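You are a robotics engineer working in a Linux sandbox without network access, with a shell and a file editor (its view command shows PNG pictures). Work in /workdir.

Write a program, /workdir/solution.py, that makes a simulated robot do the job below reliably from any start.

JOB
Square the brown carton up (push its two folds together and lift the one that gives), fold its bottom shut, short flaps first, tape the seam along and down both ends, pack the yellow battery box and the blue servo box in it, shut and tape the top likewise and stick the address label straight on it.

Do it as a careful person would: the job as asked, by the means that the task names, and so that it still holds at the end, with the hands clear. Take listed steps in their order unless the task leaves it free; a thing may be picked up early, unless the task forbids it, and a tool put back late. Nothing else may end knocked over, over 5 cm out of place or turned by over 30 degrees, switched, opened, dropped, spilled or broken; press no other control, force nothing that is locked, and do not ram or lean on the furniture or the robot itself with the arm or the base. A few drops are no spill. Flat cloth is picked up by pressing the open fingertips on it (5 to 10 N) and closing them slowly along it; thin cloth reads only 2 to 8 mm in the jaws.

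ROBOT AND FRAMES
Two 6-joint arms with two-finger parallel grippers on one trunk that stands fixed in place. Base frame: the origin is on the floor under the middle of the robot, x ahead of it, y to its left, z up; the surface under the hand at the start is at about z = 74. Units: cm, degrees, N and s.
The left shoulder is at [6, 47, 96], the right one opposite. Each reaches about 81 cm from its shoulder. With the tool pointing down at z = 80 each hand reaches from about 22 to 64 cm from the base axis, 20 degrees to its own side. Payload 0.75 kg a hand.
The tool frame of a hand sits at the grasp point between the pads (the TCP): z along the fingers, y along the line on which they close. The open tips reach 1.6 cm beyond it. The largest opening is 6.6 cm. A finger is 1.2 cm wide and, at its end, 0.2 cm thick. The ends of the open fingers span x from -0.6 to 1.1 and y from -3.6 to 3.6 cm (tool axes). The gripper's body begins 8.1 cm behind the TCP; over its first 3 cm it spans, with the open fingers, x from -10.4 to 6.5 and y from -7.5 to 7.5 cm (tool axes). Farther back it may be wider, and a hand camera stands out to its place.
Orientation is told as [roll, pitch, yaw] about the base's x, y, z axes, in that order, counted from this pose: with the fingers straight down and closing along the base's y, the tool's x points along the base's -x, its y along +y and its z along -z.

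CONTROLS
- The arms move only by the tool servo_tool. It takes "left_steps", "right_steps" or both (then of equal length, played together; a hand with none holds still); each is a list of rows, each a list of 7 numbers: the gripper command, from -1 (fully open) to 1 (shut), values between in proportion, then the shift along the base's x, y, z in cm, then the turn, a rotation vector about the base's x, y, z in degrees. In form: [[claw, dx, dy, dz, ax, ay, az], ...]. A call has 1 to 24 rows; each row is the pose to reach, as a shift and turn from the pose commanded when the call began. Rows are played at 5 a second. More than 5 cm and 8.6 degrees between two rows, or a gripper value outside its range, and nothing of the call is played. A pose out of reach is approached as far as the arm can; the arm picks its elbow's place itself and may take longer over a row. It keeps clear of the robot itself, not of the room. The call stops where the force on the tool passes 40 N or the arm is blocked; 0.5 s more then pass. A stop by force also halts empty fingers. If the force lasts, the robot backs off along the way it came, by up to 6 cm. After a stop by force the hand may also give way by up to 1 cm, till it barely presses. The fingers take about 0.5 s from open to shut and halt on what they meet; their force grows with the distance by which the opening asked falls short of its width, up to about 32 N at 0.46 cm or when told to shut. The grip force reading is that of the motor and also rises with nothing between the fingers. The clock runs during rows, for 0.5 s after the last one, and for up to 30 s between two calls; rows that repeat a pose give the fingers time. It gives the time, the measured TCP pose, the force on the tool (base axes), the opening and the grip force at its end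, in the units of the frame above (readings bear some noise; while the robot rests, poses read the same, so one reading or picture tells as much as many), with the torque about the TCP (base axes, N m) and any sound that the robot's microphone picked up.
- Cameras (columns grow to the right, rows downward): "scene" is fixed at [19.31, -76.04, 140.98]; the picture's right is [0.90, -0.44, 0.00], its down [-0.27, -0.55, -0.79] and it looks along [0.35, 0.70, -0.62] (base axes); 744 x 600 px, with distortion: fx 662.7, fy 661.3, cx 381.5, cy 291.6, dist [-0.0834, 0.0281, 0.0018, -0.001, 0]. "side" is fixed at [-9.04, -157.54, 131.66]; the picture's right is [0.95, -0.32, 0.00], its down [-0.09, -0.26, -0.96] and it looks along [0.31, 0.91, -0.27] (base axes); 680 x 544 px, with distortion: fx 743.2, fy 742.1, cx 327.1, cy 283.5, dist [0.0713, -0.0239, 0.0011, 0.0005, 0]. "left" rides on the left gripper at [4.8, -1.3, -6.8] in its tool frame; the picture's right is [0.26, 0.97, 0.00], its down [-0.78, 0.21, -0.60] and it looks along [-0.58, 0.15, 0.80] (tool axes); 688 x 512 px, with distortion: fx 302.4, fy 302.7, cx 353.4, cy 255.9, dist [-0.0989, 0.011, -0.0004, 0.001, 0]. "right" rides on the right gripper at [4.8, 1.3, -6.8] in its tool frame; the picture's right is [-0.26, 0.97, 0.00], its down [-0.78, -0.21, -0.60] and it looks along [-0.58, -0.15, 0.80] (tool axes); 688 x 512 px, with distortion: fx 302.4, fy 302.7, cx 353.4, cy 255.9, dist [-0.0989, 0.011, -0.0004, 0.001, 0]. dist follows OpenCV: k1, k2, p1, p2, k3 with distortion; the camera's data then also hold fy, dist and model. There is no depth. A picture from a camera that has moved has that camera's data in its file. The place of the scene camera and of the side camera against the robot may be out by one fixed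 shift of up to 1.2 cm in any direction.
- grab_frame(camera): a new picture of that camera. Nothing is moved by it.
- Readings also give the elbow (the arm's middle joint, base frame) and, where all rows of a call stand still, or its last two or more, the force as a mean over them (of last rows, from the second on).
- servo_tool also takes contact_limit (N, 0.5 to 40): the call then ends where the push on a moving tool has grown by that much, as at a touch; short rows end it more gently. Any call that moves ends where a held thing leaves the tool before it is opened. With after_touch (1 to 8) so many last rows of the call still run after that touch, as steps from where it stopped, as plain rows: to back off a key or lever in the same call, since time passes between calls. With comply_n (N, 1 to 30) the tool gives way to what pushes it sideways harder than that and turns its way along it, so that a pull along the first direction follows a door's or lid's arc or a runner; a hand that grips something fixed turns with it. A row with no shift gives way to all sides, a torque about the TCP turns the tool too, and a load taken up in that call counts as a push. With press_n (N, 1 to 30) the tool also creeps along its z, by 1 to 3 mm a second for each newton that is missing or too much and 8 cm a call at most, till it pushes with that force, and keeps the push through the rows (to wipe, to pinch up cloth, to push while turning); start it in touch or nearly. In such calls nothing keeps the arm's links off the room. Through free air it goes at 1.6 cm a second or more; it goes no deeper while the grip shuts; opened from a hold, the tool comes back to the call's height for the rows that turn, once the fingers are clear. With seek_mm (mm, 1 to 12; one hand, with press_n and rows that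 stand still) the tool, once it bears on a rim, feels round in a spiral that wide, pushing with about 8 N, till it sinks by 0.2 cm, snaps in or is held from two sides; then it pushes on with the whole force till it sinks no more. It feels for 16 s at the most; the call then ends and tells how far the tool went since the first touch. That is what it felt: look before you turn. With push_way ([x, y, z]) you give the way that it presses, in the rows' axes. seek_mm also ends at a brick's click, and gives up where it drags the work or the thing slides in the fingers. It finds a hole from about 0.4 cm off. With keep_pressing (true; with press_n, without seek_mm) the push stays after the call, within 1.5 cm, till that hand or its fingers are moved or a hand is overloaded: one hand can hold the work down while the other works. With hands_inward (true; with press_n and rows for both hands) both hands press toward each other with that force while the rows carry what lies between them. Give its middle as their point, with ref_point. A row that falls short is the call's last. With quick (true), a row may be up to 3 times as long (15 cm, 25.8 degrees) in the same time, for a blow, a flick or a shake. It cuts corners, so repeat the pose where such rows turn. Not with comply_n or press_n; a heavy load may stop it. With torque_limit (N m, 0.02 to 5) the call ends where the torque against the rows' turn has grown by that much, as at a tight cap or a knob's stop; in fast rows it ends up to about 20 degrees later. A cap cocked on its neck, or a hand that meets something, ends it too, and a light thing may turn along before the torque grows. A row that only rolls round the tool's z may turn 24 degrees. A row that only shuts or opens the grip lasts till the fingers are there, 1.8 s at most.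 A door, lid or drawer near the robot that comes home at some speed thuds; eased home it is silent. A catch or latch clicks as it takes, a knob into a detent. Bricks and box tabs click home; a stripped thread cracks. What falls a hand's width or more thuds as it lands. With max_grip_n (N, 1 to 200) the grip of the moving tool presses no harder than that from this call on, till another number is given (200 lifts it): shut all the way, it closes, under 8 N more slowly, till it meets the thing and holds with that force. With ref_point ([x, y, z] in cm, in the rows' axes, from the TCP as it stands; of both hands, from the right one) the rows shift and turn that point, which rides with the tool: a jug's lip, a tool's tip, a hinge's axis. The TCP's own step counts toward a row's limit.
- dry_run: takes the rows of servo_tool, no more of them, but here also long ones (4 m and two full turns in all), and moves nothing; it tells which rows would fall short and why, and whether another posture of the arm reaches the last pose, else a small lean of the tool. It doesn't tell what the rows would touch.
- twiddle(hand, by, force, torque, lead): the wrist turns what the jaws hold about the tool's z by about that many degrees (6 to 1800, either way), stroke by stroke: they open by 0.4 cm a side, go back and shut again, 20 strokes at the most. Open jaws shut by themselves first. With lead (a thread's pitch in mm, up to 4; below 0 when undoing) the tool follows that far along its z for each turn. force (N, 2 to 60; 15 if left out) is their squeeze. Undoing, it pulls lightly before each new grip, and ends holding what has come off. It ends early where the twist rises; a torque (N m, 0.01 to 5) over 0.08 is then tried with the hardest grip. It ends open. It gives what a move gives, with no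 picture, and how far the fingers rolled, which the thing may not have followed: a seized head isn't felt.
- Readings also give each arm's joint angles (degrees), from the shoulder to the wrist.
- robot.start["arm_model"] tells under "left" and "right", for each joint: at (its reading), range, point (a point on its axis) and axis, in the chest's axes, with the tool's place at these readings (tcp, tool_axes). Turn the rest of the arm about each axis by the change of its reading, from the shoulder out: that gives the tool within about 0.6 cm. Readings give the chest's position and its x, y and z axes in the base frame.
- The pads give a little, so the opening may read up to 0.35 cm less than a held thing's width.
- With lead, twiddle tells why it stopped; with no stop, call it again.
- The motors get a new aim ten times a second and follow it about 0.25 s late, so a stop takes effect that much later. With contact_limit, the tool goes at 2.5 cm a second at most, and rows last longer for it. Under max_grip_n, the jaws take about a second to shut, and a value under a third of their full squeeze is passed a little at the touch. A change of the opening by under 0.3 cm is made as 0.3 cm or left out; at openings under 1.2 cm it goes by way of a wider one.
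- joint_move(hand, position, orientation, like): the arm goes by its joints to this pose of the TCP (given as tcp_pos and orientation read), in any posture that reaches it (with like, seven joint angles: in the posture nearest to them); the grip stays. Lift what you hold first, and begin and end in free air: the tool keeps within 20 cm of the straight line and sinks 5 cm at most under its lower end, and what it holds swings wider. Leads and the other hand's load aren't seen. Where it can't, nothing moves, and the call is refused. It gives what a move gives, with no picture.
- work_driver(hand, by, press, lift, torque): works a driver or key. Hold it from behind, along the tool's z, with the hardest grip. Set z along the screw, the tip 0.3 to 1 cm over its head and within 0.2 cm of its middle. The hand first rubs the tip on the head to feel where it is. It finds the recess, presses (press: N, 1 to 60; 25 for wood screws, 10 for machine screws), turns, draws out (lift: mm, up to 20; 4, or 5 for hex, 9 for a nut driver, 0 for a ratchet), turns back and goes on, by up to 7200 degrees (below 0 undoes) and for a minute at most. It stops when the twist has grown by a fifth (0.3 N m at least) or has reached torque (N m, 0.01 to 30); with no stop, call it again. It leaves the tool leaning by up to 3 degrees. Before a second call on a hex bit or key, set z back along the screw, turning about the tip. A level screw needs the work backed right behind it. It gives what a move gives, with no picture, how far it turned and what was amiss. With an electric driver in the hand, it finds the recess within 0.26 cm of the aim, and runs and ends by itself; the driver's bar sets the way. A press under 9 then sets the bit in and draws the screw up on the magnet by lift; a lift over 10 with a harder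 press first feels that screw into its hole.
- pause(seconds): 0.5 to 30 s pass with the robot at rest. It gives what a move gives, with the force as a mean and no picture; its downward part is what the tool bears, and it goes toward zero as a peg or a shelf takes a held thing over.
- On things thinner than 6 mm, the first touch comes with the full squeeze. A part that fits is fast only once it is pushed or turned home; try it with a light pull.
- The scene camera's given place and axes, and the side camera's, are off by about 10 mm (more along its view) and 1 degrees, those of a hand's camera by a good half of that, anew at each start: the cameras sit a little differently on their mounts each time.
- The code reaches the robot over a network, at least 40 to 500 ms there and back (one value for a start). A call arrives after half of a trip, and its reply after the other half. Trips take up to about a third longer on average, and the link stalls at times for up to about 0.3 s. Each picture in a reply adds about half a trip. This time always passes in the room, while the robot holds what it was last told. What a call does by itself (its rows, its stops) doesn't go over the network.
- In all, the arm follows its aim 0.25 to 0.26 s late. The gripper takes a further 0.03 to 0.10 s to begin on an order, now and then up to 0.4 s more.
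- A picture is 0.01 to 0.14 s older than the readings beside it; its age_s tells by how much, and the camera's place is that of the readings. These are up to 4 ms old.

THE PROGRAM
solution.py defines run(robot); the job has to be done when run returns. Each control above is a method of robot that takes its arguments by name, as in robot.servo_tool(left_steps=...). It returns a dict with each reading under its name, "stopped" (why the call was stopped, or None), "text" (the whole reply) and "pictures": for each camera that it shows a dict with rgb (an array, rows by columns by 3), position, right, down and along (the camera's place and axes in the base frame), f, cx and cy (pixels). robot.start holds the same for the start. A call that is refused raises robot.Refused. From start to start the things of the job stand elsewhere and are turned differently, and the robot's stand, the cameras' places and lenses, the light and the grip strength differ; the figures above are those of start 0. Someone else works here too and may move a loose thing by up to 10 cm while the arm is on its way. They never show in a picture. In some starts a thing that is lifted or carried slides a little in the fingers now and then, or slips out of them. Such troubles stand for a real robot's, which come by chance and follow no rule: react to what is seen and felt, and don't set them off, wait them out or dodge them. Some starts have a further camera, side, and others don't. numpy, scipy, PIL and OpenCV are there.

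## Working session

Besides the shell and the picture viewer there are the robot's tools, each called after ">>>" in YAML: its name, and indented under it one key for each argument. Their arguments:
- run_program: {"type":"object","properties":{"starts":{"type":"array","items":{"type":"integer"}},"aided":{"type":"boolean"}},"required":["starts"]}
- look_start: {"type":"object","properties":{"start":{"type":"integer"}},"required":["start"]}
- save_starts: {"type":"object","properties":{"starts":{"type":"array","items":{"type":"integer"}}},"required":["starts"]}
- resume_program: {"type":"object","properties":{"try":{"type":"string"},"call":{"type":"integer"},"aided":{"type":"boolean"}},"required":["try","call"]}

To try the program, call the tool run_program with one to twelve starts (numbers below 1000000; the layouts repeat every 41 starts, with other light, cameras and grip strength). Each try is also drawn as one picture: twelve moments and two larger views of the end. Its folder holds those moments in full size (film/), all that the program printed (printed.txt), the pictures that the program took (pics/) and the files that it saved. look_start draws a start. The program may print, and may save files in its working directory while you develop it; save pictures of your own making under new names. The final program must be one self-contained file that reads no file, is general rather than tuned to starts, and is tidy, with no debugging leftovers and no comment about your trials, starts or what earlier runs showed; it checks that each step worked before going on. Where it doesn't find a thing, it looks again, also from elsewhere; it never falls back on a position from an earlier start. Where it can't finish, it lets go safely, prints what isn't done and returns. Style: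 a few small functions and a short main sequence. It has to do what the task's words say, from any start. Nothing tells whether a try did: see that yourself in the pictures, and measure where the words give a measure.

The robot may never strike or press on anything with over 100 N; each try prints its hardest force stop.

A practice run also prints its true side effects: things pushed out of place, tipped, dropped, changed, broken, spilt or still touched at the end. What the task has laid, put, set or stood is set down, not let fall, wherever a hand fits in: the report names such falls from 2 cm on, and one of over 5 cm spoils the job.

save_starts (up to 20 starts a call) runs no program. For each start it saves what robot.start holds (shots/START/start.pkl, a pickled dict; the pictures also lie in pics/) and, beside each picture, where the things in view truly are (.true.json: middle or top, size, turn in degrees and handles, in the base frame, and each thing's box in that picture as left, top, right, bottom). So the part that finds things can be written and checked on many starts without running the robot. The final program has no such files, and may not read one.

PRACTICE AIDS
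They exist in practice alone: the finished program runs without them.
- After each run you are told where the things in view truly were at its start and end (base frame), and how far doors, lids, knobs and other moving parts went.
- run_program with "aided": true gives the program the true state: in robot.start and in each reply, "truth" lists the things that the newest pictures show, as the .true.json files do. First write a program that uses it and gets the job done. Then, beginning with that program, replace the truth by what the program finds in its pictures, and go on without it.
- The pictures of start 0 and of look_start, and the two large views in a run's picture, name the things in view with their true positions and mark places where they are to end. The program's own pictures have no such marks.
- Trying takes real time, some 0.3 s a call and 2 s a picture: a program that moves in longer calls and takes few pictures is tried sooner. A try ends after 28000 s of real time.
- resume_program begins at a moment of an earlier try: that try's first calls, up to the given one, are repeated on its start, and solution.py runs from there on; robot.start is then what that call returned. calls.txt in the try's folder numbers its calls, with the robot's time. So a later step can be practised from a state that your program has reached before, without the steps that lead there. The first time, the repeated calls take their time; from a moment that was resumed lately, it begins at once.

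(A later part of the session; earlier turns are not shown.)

```bash
cd /workdir && cat src/c_fit.py src/d_things.py
```

```text
# ---------------------------------------------------------------- fitting shapes to pictures

def edge_field(rgb, clear, blur):
    """Where a picture has edges and which way they run: the cosine and sine of twice their normal's angle."""
    image = cv2.GaussianBlur(np.log(rgb.astype(np.float32) + 15), (0, 0), 0.8)
    dy, dx = np.gradient(image, axis=(0, 1))
    energy = cv2.GaussianBlur((dx * dx + dy * dy).mean(2), (0, 0), 1.6) + 0.009 ** 2
    field = np.stack([(dx * dx - dy * dy).mean(2), (2 * dx * dy).mean(2)], -1) * (clear / energy)[..., None]
    return cv2.GaussianBlur(field, (0, 0), blur) * np.float32(np.sqrt(1 + blur ** 2 / 2))


def hidden(eye, points, faces):
    """Which points the faces (parallelograms) hide from the eye."""
    a, b = faces[:, 1] - faces[:, 0], faces[:, 3] - faces[:, 0]
    frames = np.linalg.inv(np.stack([a, b, np.cross(a, b) / np.linalg.norm(np.cross(a, b), axis=1)[:, None]], -1))
    e = np.einsum('fij,fj->fi', frames, eye - faces[:, 0])
    p = np.einsum('fij,nfj->nfi', frames, points[:, None] - faces[:, 0])
    t = e[:, 2] / (e[:, 2] - p[..., 2] + 1e-9)
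    hit = e[:, :2] + t[..., None] * (p[..., :2] - e[:, :2])
    return ((t > 0) & (t < 0.998) & (hit > 0).all(-1) & (hit < 1).all(-1)).any(1)


def agreement(views, shape, guess, spacing):
    """A function that tells how well the shape's edges lie on the views' edges, for many poses near the guess."""
    faces = shape(guess[None])[0]
    ends = np.roll(faces, -1, 1).reshape(-1, 3)
    counts = np.round(np.linalg.norm(ends - faces.reshape(-1, 3), axis=1) / spacing).astype(int)
    edge = np.repeat(np.arange(len(counts)), counts)
    part = np.concatenate([(np.arange(n) + 0.5) / max(n, 1) for n in counts])[:, None]

    def marks(x):
        faces = shape(x)
        a, b = (f.reshape(len(x), -1, 3)[:, edge] for f in (faces, np.roll(faces, -1, 2)))
        return (a + part * (b - a)).astype(np.float32), (b - a).astype(np.float32)

    points = marks(guess[None])[0][0]
    shown = [v.sees(points) & ~hidden(v.p, points, faces) for v in views]

    def score(x, blur):
        points, ways = marks(x)
        total = np.zeros(len(x))
        for v, seen in zip(views, shown):
            if seen.any():
                here = v.project(points[:, seen])
                dx, dy = np.moveaxis(v.project(points[:, seen] + 0.02 * ways[:, seen]) - here, -1, 0)
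                field = cv2.remap(v.edges(blur), here.astype(np.float32), None, cv2.INTER_LINEAR)
                total += ((field[..., 0] * (dy * dy - dx * dx) - field[..., 1] * 2 * dx * dy)
                          / (dx * dx + dy * dy + 1e-9)).sum(1)
        return total / max(np.sum(shown), 20)

    return score


def fit(views, shape, guess, spread, tries=1200, spacing=1.5):
    """The pose near the guess at which the shape fits the views best, and how well it fits."""
    random, guess, spread = np.random.default_rng(0), np.array(guess, float), np.array(spread, float)
    crowd = guess + spread * random.normal(size=(tries, len(guess)))
    for blur, rounds in ((5, 5), (2, 6), (0.6, 6)):
        score = agreement(views, shape, crowd[:20].mean(0) if blur < 5 else guess, spacing)
        for _ in range(rounds):
            crowd = crowd[np.argsort(-score(crowd, blur))[:40]]
            a, b, c = crowd[random.integers(0, 40, (3, 200))]
            steps = spread * random.normal(size=a.shape) * (random.random(a.shape) < 0.4) * 0.1 * blur
            crowd = np.concatenate([crowd, a + 0.6 * (b - c) + steps * random.random((200, 1))])
    scores = score(crowd, 0.6)
    return crowd[scores.argmax()], scores.max()


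def placed(faces, x):
    """Faces put on the table at the places and turns x[:, :3]."""
    c, s = (f(np.radians(x[:, 2]))[:, None, None] for f in (np.cos, np.sin))
    along, across, up = np.moveaxis(faces + np.zeros((len(x), 1, 1, 1)), -1, 0)
    return np.stack([x[:, 0, None, None] + c * along - s * across, x[:, 1, None, None] + s * along + c * across,
                     TABLE + up], -1)


def face(corner, a, b):
    corner, a, b = np.broadcast_arrays(corner, a, b)
    return np.stack([corner, corner + a, corner + a + b, corner + b], -2)


def block(size, middle=(0, 0), foot=0.0):
    """The top and the sides of a block."""
    a, b, c = np.diag(size)
    low = point(middle, foot) - (a + b) / 2
    return np.array([face(low + c, a, b), face(low, a, c), face(low + b, a, c), face(low, b, c), face(low + a, b, c)])


def mosaic(views, images, points):
    """The views' images at the points, blended so that the steepest views count most."""
    weights = np.array([v.sees(points) * ((v.p[2] - points[..., 2]) / np.linalg.norm(points - v.p, axis=-1)) ** 4
                        for v in views])
    values = np.array([v.sample(image, points) for v, image in zip(views, images)])
    return np.einsum('vij,vij...->ij...', weights / (weights.sum(0) + 0.02), values)


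class Plan:
    """The table from straight above, pieced together from views at one height; shapes are fitted to it roughly."""
    low, high, per_cm, p = np.array([16, -86]), np.array([76, 38]), 4, np.array([45, 0, 1e4])

    def __init__(self, views, height):
        self.views, self.points = views, grid(self.low, self.high, TABLE + height, self.per_cm)
        self.rgb = mosaic(views, [cv2.GaussianBlur(v.rgb, (0, 0), 1) for v in views], self.points)

    def project(self, points):
        return (points[..., :2] - self.low) * self.per_cm

    def sees(self, points):
        return np.ones(points.shape[:-1], bool)

    def edges(self, blur):
        return edge_field(self.rgb, 1.0, blur).astype(np.float32)


# ---------------------------------------------------------------- the things

CARD, FLAP = 0.35, 7.0
LENGTH, WIDTH, HEIGHT = 20.0, 14.0, 9.1         # inside the carton
BOXES = {'yellow': (11.0, 3.5, 3.5), 'blue': (7.0, 4.8, 2.8)}


def tube(corner_angle, upper, lower=None):
    """The carton's faces about its middle, its length along x. Flaps go round from the one at -y, 0 is straight."""
    a = np.radians(corner_angle)
    side = np.column_stack([np.cos(a), np.sin(a), 0 * a])
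    corner, faces = -LENGTH / 2 * X - WIDTH / 2 * side, []
    for k, way in enumerate((X + 0 * side, side, -X + 0 * side, -side)):
        length, half = (WIDTH, HEIGHT / 2 - CARD) if k % 2 else (LENGTH, HEIGHT / 2)
        out = np.cross(way, UP)
        faces.append(face(corner + CARD * out - half * UP, length * way, 2 * half * UP))
        for end, flaps in ((UP, upper), (-UP, lower)):
            if flaps is not None:
                c, s = (f(np.radians(flaps))[..., k, None] for f in (np.cos, np.sin))
                faces.append(face(corner + 0.3 * way + half * end + CARD * (c * out + s * end),
                                  (length - 0.6) * way, FLAP * (c * end - s * out)))
        corner = corner + length * way
    return np.stack(faces, 1)


def lying_carton(x):
    """x: the middle of the long wall on the table, its heading, the corner angle and that of the flap nearest on top."""
    a = x[:, 3, None, None]
    along, up, across = np.moveaxis(tube(x[:, 3], np.zeros(4), x[:, 4:] * [0, 0, 1, 0]), -1, 0)
    return placed(np.stack([along + WIDTH / 2 * cos(a), across, up + WIDTH / 2 * sin(a) + CARD], -1), x)


def flat_carton(x):
    return lying_carton(np.column_stack([x, np.tile((2, 0), (len(x), 1))]))


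def ring(middle, radius, height):
    corners = [point(middle, height) + radius * heading(a) for a in range(0, 361, 24)]
    return np.array([face(a, b - a, 0.02 * unit(np.cross(UP, b - a))) for a, b in zip(corners, corners[1:])])


HANDLE, HUB = block((12.4, 2.2, 3.2), (-9.0, -1.7), 1.3), ring((3.3, 0.9), 3.75, 5.5)
GUN = np.concatenate([HANDLE, HUB, ring((3.3, 0.9), 5.3, 5.4)])
LABEL = block((7.6, 11.4, 7.5))[:1]
FEEDER = np.concatenate([LABEL, block((11.8, 10.9, 7.4), (0, 2.95))])


def tint(view, colour):
    """How much each pixel has that colour, from 0 to 1."""
    r, g, b = np.moveaxis(np.log(cv2.GaussianBlur(view.rgb, (0, 0), 1).astype(np.float32) + 8), -1, 0)
    lead = {'yellow': g - b - 1.6 * np.abs(r - g) - 0.3, 'blue': b - r - 0.4, 'red': r - 2 * g + b - 0.3}[colour]
    return np.clip(lead / 0.15, 0, 1) * (view.rgb.max(2) > 45)


def spots(views, colour, outlines, turns):
    """The two likeliest poses at which these level outlines are filled with that colour."""
    points = grid(Plan.low, Plan.high, TABLE + outlines[0][0, 2], 3)
    plan, scores = mosaic(views, [tint(v, colour) for v in views], points).astype(np.float32), []
    for angle in turns:
        inside = np.zeros((121, 121), np.float32)
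        for outline in outlines:
            cv2.fillConvexPoly(inside, np.round(60 + 3 * outline @ turn(UP, angle).T)[:, :2].astype(np.int32), 1)
        around = cv2.dilate(inside, np.ones((9, 9))) - inside
        scores.append(cv2.filter2D(plan, -1, inside / inside.sum() - 0.5 * around / around.sum(),
                                   borderType=cv2.BORDER_CONSTANT))
    scores, out = np.array(scores), []
    while len(out) < 2 and scores.max() > 0.25:
        k, i, j = np.unravel_index(scores.argmax(), scores.shape)
        out.append((*points[i, j, :2], turns[k]))
        scores[:, np.linalg.norm(points - points[i, j], axis=-1) < 7] = 0
    return out


def best_fit(views, faces, guesses):
    """The pose at which these faces fit best, tried from each guess; None where none fits well."""
    fits = [fit(views, lambda x: placed(faces, x), guess, (0.6, 0.6, 6), 600, 0.8) for guess in guesses]
    print('   fits', *[f'{x} {s:.2f}' for x, s in fits])  #DEV
    pose, score = max(fits, key=lambda f: f[1], default=(None, 0))
    return pose if score > 0.55 else None


def find_box(views, colour, foot=0.0):
    faces = block(BOXES[colour], foot=foot)
    return best_fit(views, faces, spots(views, colour, faces[:1], range(0, 180, 10)))


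def find_gun(views):
    return best_fit(views, GUN, spots(views, 'red', [HANDLE[0], HUB[:, 0]], range(-60, 61, 5)))


def find_label(views):
    rough = fit([Plan(views, 7.5)], lambda x: placed(FEEDER[:2], x), (56, 12, -90), (5, 8, 14), 12000)[0]
    return best_fit(views, FEEDER, [rough])


def find_flat_carton(views):
    rough = fit([Plan(views, 1)], flat_carton, (40, -9, -90), (7, 8, 28), 20000)[0]
    pose, score = fit(views, flat_carton, rough, (0.4, 0.4, 1.5), 300)
    print('   carton', rough, pose, score)  #DEV
    return pose if score > 0.6 else None
```

```bash
cd /workdir && cat src/e_clear.py src/f_square.py
```

```text
# ---------------------------------------------------------------- making room

FINDERS = {'carton': find_flat_carton, 'gun': find_gun, 'label': find_label,
           'yellow': lambda views: find_box(views, 'yellow'), 'blue': lambda views: find_box(views, 'blue')}
SWEEP = {'left': [(38, 20), (48, 12), (36, 4)], 'right': [(42, -12), (52, -25), (38, -35), (46, -50), (38, -65)]}
GUN_GRIP = (-5.2, -1.7, 0.8)        # on the gun's handle, next to the roll


def locate(bot, name, finder=None):
    """Looks for a thing where it was last seen, and else all over the table."""
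    finder = finder or FINDERS[name]
    places = [(arm, xy) for arm in bot.arms for xy in SWEEP[arm.side] if not arm.busy]
    if bot.places.get(name) is not None:
        xy = bot.places[name][:2]
        places.sort(key=lambda place: np.linalg.norm(place[1] - xy))
        places.insert(0, (bot.L if xy[1] > 6 else bot.R, xy))
    for arm, xy in places:
        make_way(bot, arm)
        pose = finder(look(bot, arm, point(xy, TABLE + 2), 32 if name in ('gun', 'carton') else 27))
        if pose is not None:
            bot.places[name] = pose
            versus(name, pose)  #DEV
            return Frame(pose)
    raise Trouble(f'the {name} thing is not to be seen')


def confirm(bot, arm, shape, frame):
    """A last look from where the hand is, just before it touches a thing. Gives the thing's frame."""
    pose, score = fit([photo(bot, arm)], shape, frame.pose, (0.5, 0.5, 2), 500, 1)
    print('   confirm', pose - frame.pose, round(score, 2))  #DEV
    if score < 0.5 or np.any(np.abs(pose - frame.pose) > (1.5, 1.5, 8)):
        raise Trouble('a thing is not where it was seen')
    return Frame(pose)


def make_way(bot, arm):
    """The other hand stands aside, and this one is high."""
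    other = bot.L if arm is bot.R else bot.R
    if abs(other.p[1]) < 30 and not other.busy:
        stand_aside(bot, other)
    if arm.p[2] < 88:
        rise(bot, arm, height=89)


def take_stock(bot):
    views = survey(bot)
    for name, finder in FINDERS.items():
        bot.places[name] = finder(views)
    gauge(bot)  #DEV
    for name in FINDERS:
        if bot.places[name] is None:
            locate(bot, name)
    corners = flat_carton(np.array([bot.places['carton'], opening_place(bot)]))
    row = min(-43, corners[..., 1].min() - 5)
    bot.parking = {'blue': (34, row, 0), 'yellow': (47, row, 0), 'gun': (45, min(row - 15, bot.places['gun'][1]), 0)}


def grip_gun(bot, roll, force=200):
    """The right hand takes the gun by its handle, with its camera turned by that much. Gives where the gun lay."""
    arm, gun = bot.R, locate(bot, 'gun')
    for _ in range(3):
        p, R = gun.at(*GUN_GRIP), turn(UP, gun.pose[2] + roll) @ DOWN
        bot.travel({arm: (p + 11 * UP, R, OPEN)})
        seen = best_fit([photo(bot, arm)], GUN, [gun.pose])
        if seen is not None and np.linalg.norm(seen[:2] - gun.pose[:2]) < 1:
            bot.reach({arm: [(p + 4.5 * UP, R, 4.6)]})
            bot.check(bot.move(arm, p, step=1))
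            if not 1.6 < bot.grip(arm, SHUT, force) < 2.7:
                raise Trouble('the gun is not in the fingers')
            return gun
        gun = locate(bot, 'gun')
    raise Trouble('the gun is not where it was seen')


def let_go(bot, arm, opening, height=89):
    bot.grip(arm, opening)
    bot.check(bot.move(arm, arm.aim - 5 * arm.aim_R[:, 2], step=1.5, free=True))
    rise(bot, arm, height=height)


def slide_gun(bot, goal):
    """Slides the gun over the table to a place. Gives where it lay."""
    was = grip_gun(bot, 0)
    bot.check(bot.move(bot.R, Frame(goal).at(*GUN_GRIP) + 0.3 * UP, turn(UP, goal[2]) @ DOWN, step=1.5))
    let_go(bot, bot.R, 4.6)
    bot.places['gun'] = np.array(goal, float)
    if np.any(np.abs(locate(bot, 'gun').pose - goal) > (2.5, 2.5, 12)):
        raise Trouble('the gun has not followed')
    return was.pose


def park_gun(bot):
    bot.places.setdefault('home', bot.places['gun'])
    was = slide_gun(bot, bot.parking['gun'])
    if np.linalg.norm(was[:2] - bot.places['home'][:2]) < 12:
        bot.places['home'] = was


def clearance(bot, points, but):
    """How far the points keep from the table and from the things on it, but one."""
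    blocks = [(bot.places[c], block(size)) for c, size in BOXES.items() if c != but and c in bot.places]
    gaps = [points[:, 2] - TABLE + 0.5]
    for pose, faces in blocks + [(bot.places['label'], LABEL), (bot.places['label'], FEEDER[1:])]:
        low, high = faces.min((0, 1)), faces.max((0, 1))
        local = Frame(pose).local(points)
        gaps.append(np.maximum(low - local, local - high).max(1))
    return np.min(gaps)


def box_hold(box, colour, foot, pitch, shift=0.0, roll=0.0):
    """The hand's pose on a box that it takes across, tipped along the box by pitch and across it by roll."""
    R = turn(box.u, roll) @ turn(box.v, pitch) @ turn(UP, box.pose[2]) @ DOWN
    return box.at(shift, 0, foot + BOXES[colour][2] - 1.9), R


def plan_grasp(bot, colour, foot):
    """The hand and its hold that take a box most upright and clear of other things; best the right hand."""
    options = []
    for arm, half, pitch, roll, shift in itertools.product(bot.arms, (0, 180), range(-45, 46, 15), range(-20, 21, 10),
                                                           (0, -1, 1)):
        box, hold = Frame(bot.places[colour] + (0, 0, half)), (pitch, shift * (BOXES[colour][0] / 4 - 0.7))
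        p, R = box_hold(box, colour, foot, *hold, roll)
        if min(arm.slack(p - back * R[:, 2], R) for back in (0, 8)) > 4 and arm.joints(p, R)[4] > 12:
            hand = np.concatenate([hand_points(p - back * R[:, 2], R, BOXES[colour][1] + 1.6) for back in (0, 2)])
            cost = abs(pitch) / 12 + abs(roll) / 4 + abs(shift) + 5 * (arm is bot.L) + abs(arm.joints(p, R)[5]) / 200
            options.append((cost + 15 * max(0, 1 - clearance(bot, hand, colour)), arm, box, hold, roll))
    if not options:
        raise Trouble(f'the {colour} box is out of reach')
    print('   grasp', [(round(o[0], 1), o[1].side, o[3], o[4]) for o in sorted(options, key=lambda o: o[0])[:2]])  #DEV
    return min(options, key=lambda o: o[0])[1:]


def pick_box(bot, colour, foot, plan=plan_grasp):
    """Finds a box and lifts it a little. Gives the hand and its hold."""
    size = BOXES[colour]
    for _ in range(4):
        locate(bot, colour, lambda views: find_box(views, colour, foot))
        arm, box, hold, roll = plan(bot, colour, foot)
        p, R = box_hold(box, colour, foot, *hold, roll)
        make_way(bot, arm)
        bot.travel({arm: (p - 8 * R[:, 2] + (4 + abs(hold[0]) / 15) * UP, R, OPEN)})
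        bot.reach({arm: [(p - 7 * R[:, 2],)]})
        seen = best_fit([photo(bot, arm)], block(size, foot=foot), [box.pose])
        if seen is not None and np.all(np.abs(seen - box.pose) < (1, 1, 8)):
            p, R = box_hold(Frame(seen), colour, foot, *hold, roll)
            bot.reach({arm: [(p - 3.5 * R[:, 2], R, size[1] + 1.6)]})
            bot.check(bot.move(arm, p, step=0.8))
            if abs(bot.grip(arm, SHUT, 15) - size[1]) > 0.6:
                raise Trouble(f'the {colour} box is not in the fingers')
            back = -heading(bot.places['label'][2] + 90)
            bot.check(bot.go({arm: [(p + 3 * UP,), (p + 3.5 * UP + 1.5 * back,), (p + 4.5 * UP + 2 * back,)]}, step=1))
            return arm, hold
    raise Trouble(f'the {colour} box is not where it was seen')


def put_box(bot, arm, colour, hold, places):
    """Carries the box low to the first of the places (pose, foot) that the hand reaches well, and sets it down."""
    start = arm.aim, arm.aim_R, arm.grip
    for pose, foot in places:
        p, R = box_hold(Frame(pose), colour, foot, *hold)
        path = interpolate({arm: start}, {arm: [(point(p, arm.aim[2]), R), (p + 1.2 * UP,)]}, 2, 4)[arm]
        angles = [arm.joints(*stop[:2]) for stop in path]
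        if min(arm.slack(*stop[:2]) for stop in path) > 2 and np.abs(np.diff(angles, axis=0)).max() < 25:
            bot.check(bot.play({arm: path}, free=True))
            bot.check(bot.move(arm, p - 0.2 * UP, step=0.5))
            let_go(bot, arm, BOXES[colour][1] + 1.6)
            bot.places[colour] = np.array(pose, float)
            return foot
    bot.move(arm, arm.aim - 4.3 * UP, step=1)
    raise Trouble(f'there is no way to carry the {colour} box')


def handover_places(bot, colour):
    """Free places that both hands reach, wholly on the flat carton or wholly off it."""
    carton, options = Frame(bot.places['carton']), []
    for pose in itertools.product(range(30, 42, 2), range(-8, 9, 2), range(-180, 180, 30)):
        corners = placed(block(np.add(BOXES[colour], (1, 1, 0))), np.array([pose]))[0, 0]
        on = np.all(np.abs(carton.local(corners)[:, :2] - (7, 0)) < (17, 11.5), axis=1)
        if corners[:, 0].min() > 27 and clearance(bot, np.vstack([corners, corners.mean(0)]) - UP, colour) > 2:
            far = np.hypot(pose[0] - 6, abs(pose[1]) + 47)
            options.append((far + 12 * (on.any() and not on.all()) + abs(wrap(pose[2] - 40, 180)) / 30, pose, on.mean()))
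    return [(pose, 1.1 * share) for _, pose, share in sorted(options)]


def park_box(bot, colour):
    """Takes a box out of the way to where the right hand can fetch it, by way of the left hand if need be."""
    foot = 0.0
    for _ in range(3):
        arm, hold = pick_box(bot, colour, foot)
        if arm is bot.R:
            x, y, _ = bot.parking[colour]
            put_box(bot, arm, colour, hold, [((x, y, a), 0.0) for a in (0, 180, 20, 160, -20, -160, 45, 135)])
            return
        foot = put_box(bot, arm, colour, hold, handover_places(bot, colour))
    raise Trouble(f'the right hand does not get at the {colour} box')


def park_boxes(bot):
    for colour in sorted(BOXES, key=lambda c: bot.places[c][0] + bot.places[c][1]):
        if bot.places[colour][1] > bot.parking[colour][1] + 3:
            park_box(bot, colour)


# ---------------------------------------------------------------- squaring the carton up

MOUTH = HEIGHT / 2 + FLAP       # from the carton's middle to the ends of its long flaps


def feeder_gap(bot, poses):
    """How far the label and its feeder keep from the far side and the left end of the flat carton at each pose."""
    corners = placed(FEEDER[:2], bot.places['label'][None]).reshape(-1, 3)
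    return np.array([(Frame(pose).local(corners)[:, :2] * [-1, 1] - (LENGTH / 2, MOUTH)).max(1).min() for pose in poses])


def opening_place(bot):
    """Where both hands work well on the flat carton."""
    for shift in np.arange(0, 1.01, 0.05):
        pose = np.array([38, -8, -60]) + shift * np.array([-2.5, -10, 3])
        if feeder_gap(bot, [pose])[0] > 3:
            break
    return pose


def see_lying(bot, corners):
    """Looks at the lying carton, whose corner angle is near one of these. Gives its frame and its angles."""
    guess = Frame(bot.places['carton'])
    make_way(bot, bot.R)
    middle = guess.at(7 * cos(max(corners)), 0, 7 * sin(max(corners)))
    views = look(bot, bot.R, middle, 30 + 4 * sin(max(corners)), -UP - (0.6 + max(corners) / 130) * guess.u + 0.2 * guess.v,
                 0.6 * guess.v - UP)
    fits = [fit(views, lying_carton, (*guess.pose, a, flap), (2, 2, 4, 2 + a / 15, 2 - flap / 4), 3000)
            for a in corners for flap in ([0, -30] if a < 5 else [-30])]
    print('   fits', *[f'{x} {s:.2f}' for x, s in fits])  #DEV
    x, score = max(fits, key=lambda f: f[1])
    tr(bot, 'seen')  #DEV
    if score < 0.6:
        return locate(bot, 'carton'), 2, 0
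    bot.places['carton'] = x[:3]
    return Frame(x[:3]), x[3], x[4]


def drag_carton(bot, carton, goal):
    """Two fingertips draw the flat carton over the table and turn it, keeping it off the feeder."""
    arm, t = bot.R, np.linspace(0, 1, 13)[:, None]
    paths = [carton.pose + t * (goal - carton.pose) - k * sin(180 * t) * [0.5, 1, 0] for k in range(7)]
    path = max(paths, key=lambda poses: min(feeder_gap(bot, poses[2:]).min(), 1.5))
    stops = [(Frame(pose).at(12, 0, 0.2), turn(UP, pose[2] + 90) @ DOWN) for pose in path]
    p, R = stops[0]
    make_way(bot, arm)
    bot.travel({arm: (p + 12 * UP, R, OPEN)})
    bot.reach({arm: [(p + 2.5 * UP,)]})
    bot.check(bot.move(arm, p, step=0.7))
    peek(bot, 'pressed')  #DEV
    bot.check(bot.go({arm: stops}, step=1, sweep=3))
    peek(bot, 'dragged')  #DEV
    bot.check(bot.move(arm, arm.aim + 4 * UP, step=1, free=True))
    bot.places['carton'] = goal


def blade(way, dip):
    """Tool axes with the fingers pointing that way and dipped below the level, one finger under the other."""
    return tool(cos(dip) * way - sin(dip) * UP, -UP)


def lift_flap(bot, carton):
    """A right fingertip gets under the upper layer's near flap and bends it up."""
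    arm, R = bot.R, blade(carton.v, 46)
    middle = R @ [0, -2, 0]         # from the lower fingertip to between the fingers
    middle = middle + bot.feel(arm, carton.at(12, -MOUTH - 0.9, 0.2) + middle)

    def at_edge(angle, lead):
        edge = carton.at(12, -HEIGHT / 2 - FLAP * cos(angle), 0.85 + FLAP * sin(angle))
        return edge + R @ [0, -lead, 0.6] + middle,

    bot.reach({arm: [(carton.at(12, -MOUTH - 0.6, 0.55) + middle,)]}, step=0.3)
    bot.check(bot.move(arm, *at_edge(0, 0.2), step=0.3))
    peek(bot, 'at edge')  #DEV
    for angles in ([5, 10, 15], [20, 25, 30], [35, 40, 45], [50, 55]):  #DEV
        bot.check(bot.go({arm: [at_edge(a, 1.1) for a in angles]}, step=0.5))
        peek(bot, f'flap {angles[-1]}')  #DEV
    bot.check(bot.go({arm: [at_edge(a, 0) for a in (45, 30, 15)] + [(carton.at(12, -14, 2.5) + middle,)]}, step=1))
    peek(bot, 'flap off')  #DEV


def lift_fold(bot, carton, R):
    """A left fingertip gets under the left fold, swings it up and lets it down again."""
    arm = bot.L

    def under(angle, radius):
        return carton.at(LENGTH / 2 - radius * cos(angle), -3, radius * sin(angle)) + middle,

    middle = R @ [0, -OPEN / 2 - 0.3, 0]
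    bot.check(bot.go({arm: [(arm.aim + 5 * UP,), (under(0, 21.8)[0] + 4 * UP, R, OPEN)]}, free=True))
    middle = middle + bot.feel(arm, *under(0, 21.8))
    bot.reach({arm: [under(0.7, 21.4)]}, step=0.3)
    peek(bot, 'ready')  #DEV
    bot.check(bot.go({arm: [under(0.8, 19.6), under(3, 18.9)]}, step=0.4))
    peek(bot, 'under')  #DEV
    bot.check(bot.go({arm: [under(a, 18.9) for a in range(5, 36, 5)]}, step=0.8))
    peek(bot, 'lifted')  #DEV
    bot.check(bot.go({arm: [under(a, 19) for a in range(30, 0, -5)] + [under(3, 23)]}, step=1.2))
    peek(bot, 'lowered')  #DEV


def prise_open(bot, carton):
    """Lifts the left fold while the lower layer is pinned down, so that the walls keep a little apart."""
    L, R = bot.arms
    hold, left = carton.at(2, -2, 1.3), blade(heading(carton.pose[2] - 30), 47)
    bot.travel({L: (hold + 12 * UP, left, SHUT), R: (carton.at(12, -12, 12), blade(carton.v, 46), 4)})
    bot.reach({L: [(hold + 1.5 * UP,)]})
    bot.check(bot.move(L, hold - 0.5 * UP, step=0.6))
    bot.bear(L, 15)
    carton = confirm(bot, R, flat_carton, carton)
    lift_flap(bot, carton)
    bot.reach({R: [(carton.at(15, -13.5, 1.4), None, SHUT)]}, step=0.6)
    bot.check(bot.go({R: [(carton.at(15, -9, 1.2),), (carton.at(15, -9, 0.6),)]}, step=0.6))
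    bot.bear(R, 16)
    peek(bot, 'pinned')  #DEV
    if R.p[2] > TABLE + 0.95:
        raise Trouble('the upper flap has not come up')
    lift_fold(bot, carton, left)
    bot.check(bot.go({R: [(carton.at(15, -9, 1.3),), (carton.at(15, -14.5, 3),)]}, step=0.8, free=True))
    peek(bot, 'out')  #DEV
    rise(bot, L, R)


def right_fold(carton, angle, u, up):
    """A point near the outer edge of the right fold when the carton's corners have this angle."""
    return carton.at(LENGTH / 2 + WIDTH * cos(angle) + u, -0.5, CARD + WIDTH * sin(angle) + up)


def meet_folds(bot, carton, p, R):
    """The left fingertips come to the left fold, and the right hand to this pose. Gives the left hand's way out."""
    left = slant(heading(carton.pose[2] - 25), 42)
    stop = carton.at(-LENGTH / 2 - 0.3, -0.5, extent(left, SHUT, -UP) + 0.2)
    bot.travel({bot.L: (stop - 3 * carton.u + 13 * UP, left, SHUT), bot.R: (point(p, max(p[2] + 6, 86)), R, OPEN)})
    bot.reach({bot.L: [(stop - 2 * carton.u + UP,), (stop - 1.2 * carton.u,)], bot.R: [(p + 2 * UP,), (p,)]}, step=1.2)
    bot.check(bot.move(bot.L, stop, step=0.4))
    return {bot.L: [(stop - 5 * carton.u + 2 * UP,), (stop - 12 * carton.u + 15 * UP,)]}


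def push_folds(bot, carton, corner):
    """Pushes the folds together and lifts the right one, which gives: on past square, as the walls spring back."""
    def behind(angle, push, press):
        lean = np.interp(angle, (15, 60, 95, 125), (12, 0, -25, -41))
        R, depth = turn(carton.v, lean) @ upright, min(0.9, angle / 10)
        edge = right_fold(carton, angle, CARD + depth * sin(18 - lean) - push, -depth * cos(18 - lean) - press)
        return edge - R @ FINGER[int(R[:, 0] @ carton.u < 0)], R

    def pushing(angles):
        return {bot.R: [behind(a, np.interp(a, (10, 40, 80, 95), (1.6, 1.1, 0.9, 0.5)), np.interp(a, (10, 30), (0, 0.6)))
                        for a in angles if a > corner]}

    upright = bot.R.easier(carton.at(15, 0, 8), tool(-UP, carton.v))
    away = meet_folds(bot, carton, *behind(corner, -1.5, 0))
    bot.check(bot.go({bot.R: [behind(corner, 1.2, 0)]}, step=0.4))
    peek(bot, 'closed in')  #DEV
    for angles in ([15, 20, 30], [40, 50, 60], [70, 80], [90, 97]):  #DEV
        bot.check(bot.go(pushing(angles), step=0.7))
        peek(bot, f'at {angles[-1]}')  #DEV
    bot.check(bot.go(away))
    peek(bot, 'L away')  #DEV
    for angles in ([105, 115], [125], [130], [135]):  #DEV
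        bot.check(bot.go(pushing(angles), step=0.7))
        peek(bot, f'at {angles[-1]}')  #DEV
    bot.check(bot.go({bot.R: [behind(a, 0, np.interp(a, (80, 130), (-2.5, 0))) for a in range(130, 79, -10)]}, step=1))
    peek(bot, 'back')  #DEV
    rise(bot, *bot.arms, height=96)


def bring_carton(bot):
    goal, carton = opening_place(bot), see_lying(bot, [2])[0]
    for _ in range(4):
        if np.all(np.abs(carton.pose - goal) < (2, 2.5, 7)) and feeder_gap(bot, [carton.pose])[0] > 1.5:
            return
        drag_carton(bot, carton, goal)
        carton = see_lying(bot, [2])[0]
    raise Trouble('the flat carton does not follow')


def start_carton(bot):
    prise_open(bot, Frame(bot.places['carton']))


def squeeze(bot):
    carton, corner, _ = see_lying(bot, [10])
    push_folds(bot, carton, corner)


def squeeze2(bot):
    see_lying(bot, [45, 70, 88])
```

```bash
cd /workdir && cat src/g_flaps.py src/h_tape.py
```

```text
# ---------------------------------------------------------------- the standing carton and its flaps

ON_FLAPS, UPRIGHT = HEIGHT + FLAP, HEIGHT + CARD        # how high its rim stands
RIGHT, FAR, LEFT, NEAR = range(4)                       # its flaps
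SHORT_WAY, LONG_WAY = -56, -20      # headings at which the hands reach the short flaps well, and the long ones


def standing_carton(x, rim):
    """x: the carton's middle, its heading, the corner angle and the angles of the four upper flaps."""
    return placed(tube(x[:, 3], x[:, 4:], np.zeros(4) if rim == ON_FLAPS else None) + (rim - HEIGHT / 2) * UP, x)


class Carton(Frame):
    """The standing carton as it was seen."""

    def __init__(self, x, rim):
        super().__init__(x[:3])
        self.corner, self.flaps, self.rim = x[3], x[4:], rim

    def outward(self, flap):
        return heading(self.pose[2] - 90 + 180 * (flap // 2) + self.corner * (flap % 2))

    def on_flap(self, flap, angle, radius, along=0.0, gap=0.0):
        """A point on a flap's outer face, or off it by a gap, when the flap is folded in by that angle."""
        out, (size, height) = self.outward(flap), ((WIDTH, self.rim), (LENGTH, self.rim - CARD))[flap % 2]
        hinge = self.at(0, 0, height) + size / 2 * np.cross(self.outward((flap + 1) % 4), UP)
        return (hinge + along * np.cross(UP, out) + radius * (cos(angle) * UP - sin(angle) * out)
                + (CARD + gap) * (cos(angle) * out + sin(angle) * UP))

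    def touching(self, flap, angle, radius, R, opening, along=0.0, gap=0.0):
        """The pose in which a hand's fingertips are at that point."""
        inward = -cos(angle) * self.outward(flap) - sin(angle) * UP
        return self.on_flap(flap, angle, radius, along, gap + extent(R, opening, inward)), R, opening


def see_standing(bot, rim, flaps, doubt=(6, 6, 6, 6)):
    """Looks at the standing carton, whose flaps are expected near these angles."""
    guess = np.r_[bot.places['carton'], 90, flaps]
    make_way(bot, bot.R)
    views, frame = [], Frame(guess[:3])
    for reach, sights in ((1.5, [(-0.5, 0.5), (0.5, 0.6)]), (5, [(0, 1)])):
        views += look(bot, bot.R, frame.at(0, 0, rim), 29, *[a * frame.u + b * frame.v - UP for a, b in sights])
        x, score = fit(views, lambda x: standing_carton(x, rim), guess, (reach, reach, 3 * reach, 3, *doubt),
                       int(2000 * reach))
        print('   standing', x, round(score, 2))  #DEV
        tr(bot, 'seen')  #DEV
        if score > 0.6:
            bot.places['carton'] = x[:3]
            return Carton(x, rim)
    raise Trouble('the carton is not to be seen')


def work_place(bot, way):
    return np.array([37, -12, way])


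def stand_up(bot, lying, corner, flap):
    """Takes the lying carton by its upper bottom flap and swings it onto its top flaps."""
    def held(frame, v, height, dip, u=0.0):
        R = turn(frame.u, -dip) @ tool(frame.v, -UP)
        return frame.at(u, v, height) - 3 * R[:, 2], R

    def swung(tilt):
        t, ahead = min(tilt / 67, 1), -21.6 * cos(max(tilt, 67) + 42) - WIDTH / 2
        frame = Frame(lying.pose + t * (goal - lying.pose))
        return held(frame, t * ahead - (1 - t) * HEIGHT / 2,
                    21.6 * sin(tilt + 42) + np.interp(tilt, (0, 15, 50, 67), (0, 1.2, 1.2, 0.4)),
                    np.interp(tilt, (0, 45, 65, 90), (32, 92, 105, 90)), (1 - t) * middle)

    arm, goal, middle = bot.R, work_place(bot, SHORT_WAY), WIDTH * cos(corner)
    p, R = swung(0)
    edge = lying.at(middle, -HEIGHT / 2 - 5 * cos(flap), 14.4 - 5 * sin(flap))
    bot.travel({arm: (edge - 6 * R[:, 2] + 3 * UP, R, OPEN)})
    bot.reach({arm: [(edge - 4 * R[:, 2],)]})
    bot.check(bot.move(arm, p, step=1))
    pinch(bot, arm)
    peek(bot, f'pinched {arm.width} {arm.q}')  #DEV
    for tilts in ((5, 10, 15), (22, 30), (40, 50), (58, 67), (73, 79), (85, 90)):  #DEV
        bot.check(bot.go({arm: [swung(a) for a in tilts]}, step=1.2, sweep=4))
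        peek(bot, f'tilt {tilts[-1]} {arm.q}')  #DEV
    bot.places['carton'] = goal
    let_go(bot, arm, 4, height=101)


def astride(carton, flap, lean, tip=0.0):
    """Tool axes for fingers on both sides of a short flap, leaning outward, and by tip toward the camera."""
    out = carton.outward(flap)
    R = tool(-cos(lean) * UP - sin(lean) * out, out if flap == NEAR else -out)
    return turn(R[:, 1], -tip) @ R


def come_down(bot, goals, height=5):
    bot.travel({arm: (p + height * UP, R, grip) for arm, (p, R, grip) in goals.items()})
    bot.reach({arm: [goal] for arm, goal in goals.items()})


def pinch(bot, arm):
    if not 0.1 < bot.grip(arm, SHUT) < 0.6:
        raise Trouble('the flap is not in the fingers')


def pushing(carton, flap, angle, gap=0.0):
    """The pose in which the outer finger's pad is on a short flap at that angle."""
    R = astride(carton, flap, 22)
    return carton.on_flap(flap, angle, 4.2 - angle / 140, gap=gap) + (2.3 if flap == FAR else -2.3) * R[:, 1], R, 4.6


def crease(bot, arm, carton, flap):
    """Squeezes a folded short flap to its wall, so that it will stay down. The fingers stay astride the wall."""
    def over(inward, depth, opening):
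        return carton.on_flap(flap, 0, -depth, gap=-CARD / 2 - inward) - 1.5 * R[:, 0], R, opening

    R = astride(carton, flap, 6, 8)
    bot.check(bot.go({arm: [pushing(carton, flap, a) for a in (90, 60, 40)] + [(arm.aim + 6.5 * UP,)]}, step=1))
    bot.reach({arm: [over(0.5, -6.5, OPEN)]})
    peek(bot, 'over')  #DEV
    bot.check(bot.move(arm, *over(0.2, 3.2, OPEN), step=0.6))
    peek(bot, 'down')  #DEV
    bot.grip(arm, 0.8, 18)
    peek(bot, f'closed {arm.width}')  #DEV
    bot.check(bot.go({arm: [over(0.2, 3.2, 2.5), over(1.9, 2.4, 4.6)]}, step=0.6))
    peek(bot, 'astride')  #DEV


def fold_short_flaps(bot, carton):
    """The right hand holds one short flap and the walls square while the left folds the other; then they swap."""
    def shape(angle):
        return Carton(np.r_[carton.pose, np.interp(angle, (15, 40), (carton.corner, 90)), carton.flaps], carton.rim)

    def holding(angle, opening=SHUT):
        return shape(angle).on_flap(FAR, 0, 3.5, gap=-CARD / 2), astride(shape(angle), FAR, 0), opening

    (L, R), angles, square = bot.arms, range(0, 131, 10), shape(90)
    come_down(bot, {L: pushing(carton, NEAR, 0, 1.5), R: holding(0, OPEN)}, 6)
    pinch(bot, R)
    bot.check(bot.go({L: [pushing(shape(a), NEAR, a) for a in angles], R: [holding(a) for a in angles]}, step=0.5))
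    peek(bot, 'near')  #DEV
    crease(bot, L, square, NEAR)
    bot.check(bot.go({R: [holding(90, 4.6), pushing(square, FAR, 0, 1)]}, step=0.7))
    bot.check(bot.go({R: [pushing(square, FAR, a) for a in angles]}, step=0.5))
    peek(bot, 'far')  #DEV
    crease(bot, R, square, FAR)
    bot.check(bot.go({arm: [(arm.aim + 0.8 * square.outward(flap) + UP,), (arm.aim + 5 * UP + square.outward(flap),)]
                      for arm, flap in ((L, NEAR), (R, FAR))}, step=0.7))
    rise(bot, L, R, height=TABLE + carton.rim + FLAP + 2)
    peek(bot, 'off')  #DEV


def on_long_flap(carton, angle, opening=SHUT):
    """The pose in which the right hand has the right flap between its fingers, at that angle."""
    R = tool(-cos(angle) * UP - sin(angle) * carton.v, carton.v)
    return carton.on_flap(RIGHT, angle, 3.9, gap=-CARD / 2), R, opening


def take_long_flap(bot, carton):
    come_down(bot, {bot.R: on_long_flap(carton, min(carton.flaps[RIGHT], 0), OPEN)}, 6)
    pinch(bot, bot.R)


def place_carton(bot, carton, way):
    """Moves the standing carton by its right flap till it is at the work place, turned that way."""
    goal = work_place(bot, way)
    for _ in range(4):
        if np.all(np.abs(carton.pose - goal) < (1.5, 1.5, 5)):
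            return carton
        take_long_flap(bot, carton)
        stops = [on_long_flap(Carton(np.r_[pose, carton.corner, carton.flaps], carton.rim), -4)
                 for pose in np.linspace(carton.pose, goal, 5)]
        bot.check(bot.go({bot.R: [(p + 0.3 * UP, R) for p, R, _ in stops] + stops[-1:]}, step=1, sweep=3))
        peek(bot, 'turned')  #DEV
        let_go(bot, bot.R, 4, height=TABLE + carton.rim + FLAP + 3)
        bot.places['carton'] = goal
        carton = see_standing(bot, carton.rim, carton.flaps)
    raise Trouble('the carton does not follow')


def holding_down(carton, u, v, gap=0.0):
    """The pose in which the left fingertips are on the shut carton at this place."""
    R = slant(heading(carton.pose[2] - 80), 28) @ FLIP
    return carton.at(u, v, carton.rim + CARD + gap + extent(R, SHUT, -UP)), R, SHUT


def folding(carton, flap, start, R, opening, press):
    """A hand's path that folds a long flap from that angle on, and ends pressing on it."""
    def at(angle, gap):
        return carton.touching(flap, angle, np.interp(angle, (20, 80), (5.3, 4.2)), R, opening,
                               4.5 if flap == LEFT else -4.5, gap)

    return [at(start, 2.5)] + [at(a, np.interp(a, (70, 90), (-0.5, -press))) for a in np.linspace(start, 90, 11)]


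def fold_long_flaps(bot, carton):
    """Each hand folds a long flap while the other steadies the carton. The left one stays, and holds both down."""
    (L, R), astride_edge = bot.arms, blade(-carton.v, 45)
    left = [(p + OPEN / 2 * astride_edge[:, 1], astride_edge, OPEN)
            for p, _, _ in folding(carton, LEFT, min(carton.flaps[LEFT], 0), astride_edge, SHUT, 2)]
    right = folding(carton, RIGHT, min(carton.flaps[RIGHT], 0), slant(carton.v, 50), OPEN, 1.4)
    again = folding(carton, LEFT, 35, holding_down(carton, 0, 0)[1], SHUT, 0)[:-1]
    take_long_flap(bot, carton)
    come_down(bot, {L: left[0]}, 3)
    bot.check(bot.go({L: left}, step=0.7))
    peek(bot, 'L folded')  #DEV
    let_go(bot, R, 4)
    peek(bot, 'R off')  #DEV
    bot.check(bot.move(R, R.aim - 6 * carton.v + 2 * UP, free=True))
    come_down(bot, {R: right[0]}, 3)
    for part in (right[:4], right[4:8], right[8:]):  #DEV
        bot.check(bot.go({R: part}, step=0.7))
        peek(bot, 'R folds')  #DEV
    bot.check(bot.go({L: left[-2:3:-1] + [(left[0][0] + 5 * UP,)]}, step=1.5, free=True))
    peek(bot, 'L off')  #DEV
    come_down(bot, {L: again[0]}, 3)
    bot.check(bot.go({L: again + [holding_down(carton, -4.5, -1.3, gap) for gap in (0.5, -3)]}, step=0.7))
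    L.busy = True
    peek(bot, 'L across')  #DEV
    bot.check(bot.go({R: [(R.aim + 4 * UP - 2 * carton.v,), (R.aim + 12 * UP - 10 * carton.v,)]}, free=True))
    peek(bot, 'L holds')  #DEV


def standup(bot):
    stand_up(bot, *see_lying(bot, [85]))


def shorts(bot):
    fold_short_flaps(bot, see_standing(bot, ON_FLAPS, (0, 0, -15, 0)))


def shorts2(bot):
    see_standing(bot, ON_FLAPS, (0, 90, -15, 90))


def turned(bot):
    bot.carton = place_carton(bot, see_standing(bot, ON_FLAPS, (0, 100, -15, 100)), LONG_WAY)


def longs(bot):
    fold_long_flaps(bot, bot.carton)
    shot(bot, 'shut', ('side', 'left'))
    bot.carton = see_standing(bot, ON_FLAPS, (90, 100, 86, 100), (2, 2, 2, 2))


# ---------------------------------------------------------------- taping

ROLLER = np.array([14.15, -5.05, 2.9])      # on the gun
ROLL = np.concatenate([ring((3.3, 0.9), 3.8, 5.4), ring((3.3, 0.9), 5.4, 5.3), ring((3.3, 0.9), 5.4, 0.5)[[6, 9, 10]]])
SEAT = np.array([45, -5, 0, 0, 0.0])        # the lifted gun swings in the fingers till it rests on the hand


def in_hand(seat, points):
    """The gun's axes and these points of it in the tool's frame; seat: its swing, its twist and its shift."""
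    axes = FLIP @ DOWN @ turn(Y, seat[0]) @ turn(X, seat[1])
    return axes, (points - (-6.1, -1.7, 2) + seat[2:]) @ axes.T - 2.1 * UP


def see_seat(bot):
    """Looks how the gun sits in the right hand."""
    view = photo(bot, bot.R)
    keep('hang', [view])  #DEV
    p, R = view.hand
    seat, score = fit([view], lambda x: np.array([p + in_hand(seat, ROLL)[1] @ R.T for seat in x]), SEAT,
                      (4, 3, 0.7, 0.15, 0.4), 4000, 0.3)
    print('   seat', seat, round(score, 2))  #DEV
    if score < 0.5 or bot.R.width < 1.6:
        raise Trouble('the gun does not sit in the hand as it should')
    return seat


def swinging(gun, angle):
    """The hand's pose when the gun is lifted by that angle with its front end on the table."""
    return (gun.at(*GUN_GRIP) + 20 * (1 - cos(angle)) * gun.u + 20 * sin(angle) * UP,
            turn(UP, gun.pose[2]) @ DOWN @ FLIP)


def lift_gun(bot):
    gun = grip_gun(bot, 180, 12)
    bot.check(bot.go({bot.R: [swinging(gun, a) for a in (15, 30, 45, 55)]}, step=1.2))
    bot.grip(bot.R, SHUT)
    bot.check(bot.move(bot.R, bot.R.aim + 13 * UP, free=True))


def lay_gun(bot):
    gun = Frame(bot.parking['gun'])
    p, R = swinging(gun, 50)
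    bot.travel({bot.R: (p + 14 * UP, R, SHUT)})
    bot.reach({bot.R: [(p + 3 * UP,)]})
    bot.check(bot.go({bot.R: [swinging(gun, a) for a in (45, 30, 15, 2)]}, step=0.8))
    gt(bot, 'laid')  #DEV
    let_go(bot, bot.R, 4.6)
    bot.places['gun'] = gun.pose


def rolling(carton, seat, u, up, tilt, v=0.0):
    """The hand's pose when the gun's roller is at this place from the middle of the seam, its handle tilted up."""
    axes, roller = in_hand(seat, ROLLER)
    R = turn(carton.v, tilt) @ np.column_stack([carton.u, UP, -carton.v]) @ axes.T
    return carton.at(u, v, carton.rim + CARD + up) - R @ roller, R, SHUT


def run_tape(bot, carton):
    """Rolls a strip up the far end, along the seam and down the near end, and cuts it."""
    def roll(*stops, step=0.6):
        for stop in stops:  #DEV
            bot.check(bot.go({R: [rolling(carton, seat, *stop)]}, step=step, sweep=3))
            gt(bot, '')  #DEV

    L, R = bot.arms
    bot.travel({R: rolling(carton, SEAT, 15, 7, 78, -12)})
    bot.reach({R: [rolling(carton, SEAT, 15, 5, 78)]})
    bot.seat = seat = see_seat(bot)
    bot.reach({R: [rolling(carton, seat, 14.5, -5.5, 78)]}, step=1.5)
    gt(bot, 'ready')  #DEV
    bot.check(bot.move(L, L.aim - 1.2 * UP)); tr(bot, 'L harder')
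    roll((8.3, -5.5, 78), (8.3, -3.5, 78), (8.3, -1.5, 78), (8.6, 0.3, 78), (9.6, 1.6, 78), (9, 1, 78), (9, -1, 78), (0.5, -1, 75))
    bot.check(bot.go({L: [holding_down(carton, u, v, gap) for u, v, gap in ((-4.5, -1.3, 1), (-4, 5, 1), (-1, 5.2, 1), (-1, 5.2, -3))]},
                     step=0.7))
    gt(bot, 'L aside')  #DEV
    roll((-5, -0.8, 72), (-11, -0.8, 72), step=1)
    shot(bot, 'top', ('side', 'left'))  #DEV
    roll((-12.5, 0.7, 72), (-13.5, 0.7, 60), (-14, 0.7, 45), (-14, 0.5, 28), step=1)
    roll((-14, -1.2, 28), (-11.5, -1.5, 28), (-9.3, -1.5, 28), (-9.3, -4, 28), (-9.3, -6, 28))
    shot(bot, 'leg', ('side', 'left'))  #DEV
    roll((-14, -6, 28), (-17.5, -1, 40), (-17.5, 5, 60), step=1)
    roll((-5, 8, 78, -20), step=2.5)


def gun_up(bot):
    lift_gun(bot)


def taped(bot):
    run_tape(bot, bot.carton)


def gun_down(bot):
    lay_gun(bot)
    bot.check(bot.move(bot.L, bot.L.aim + 8 * UP + 5 * bot.carton.v, free=True))
    bot.L.busy = False
    c = bot.carton
    make_way(bot, bot.R)
    for k, v in enumerate(look(bot, bot.R, c.at(0, 0, c.rim), 25, 1.1 * c.u + 0.4 * c.v - UP, -1.1 * c.u + 0.4 * c.v - UP)):
        cv2.imwrite(f'end{k}.png', v.rgb[..., ::-1])
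    locate(bot, 'gun')


def see_tape(bot, carton):
    """Looks at both ends of the strip."""
    make_way(bot, bot.R)
    out = []
    for end in (1, -1):
        view, = look(bot, bot.R, carton.at(10 * end, 0, carton.rim - 1), 21, -1.2 * end * carton.u + 0.3 * carton.v - UP)
        s, v = np.meshgrid(np.arange(-2, 20, 0.04), np.arange(-7, 7, 0.04))
        points = (carton.at(0, 0, carton.rim + CARD) + end * np.minimum(s, 10.35)[..., None] * carton.u
                  + v[..., None] * carton.v - np.maximum(s - 10.35, 0)[..., None] * UP)
        out.append(view.sample(view.rgb, points)[::-1, ::end])
        cv2.imwrite(f'tape_view{end}.png', view.rgb[..., ::-1])
    im = np.hstack(out[::-1])[..., ::-1].copy()
    for k in range(0, 10): im[:12, [int((19.98 - 10.35 - k) / .04), -int((19.98 - 10.35 - k) / .04)]] = 255
    cv2.imwrite('tape_flat.png', im)


def checked(bot):
    see_tape(bot, bot.carton)
```

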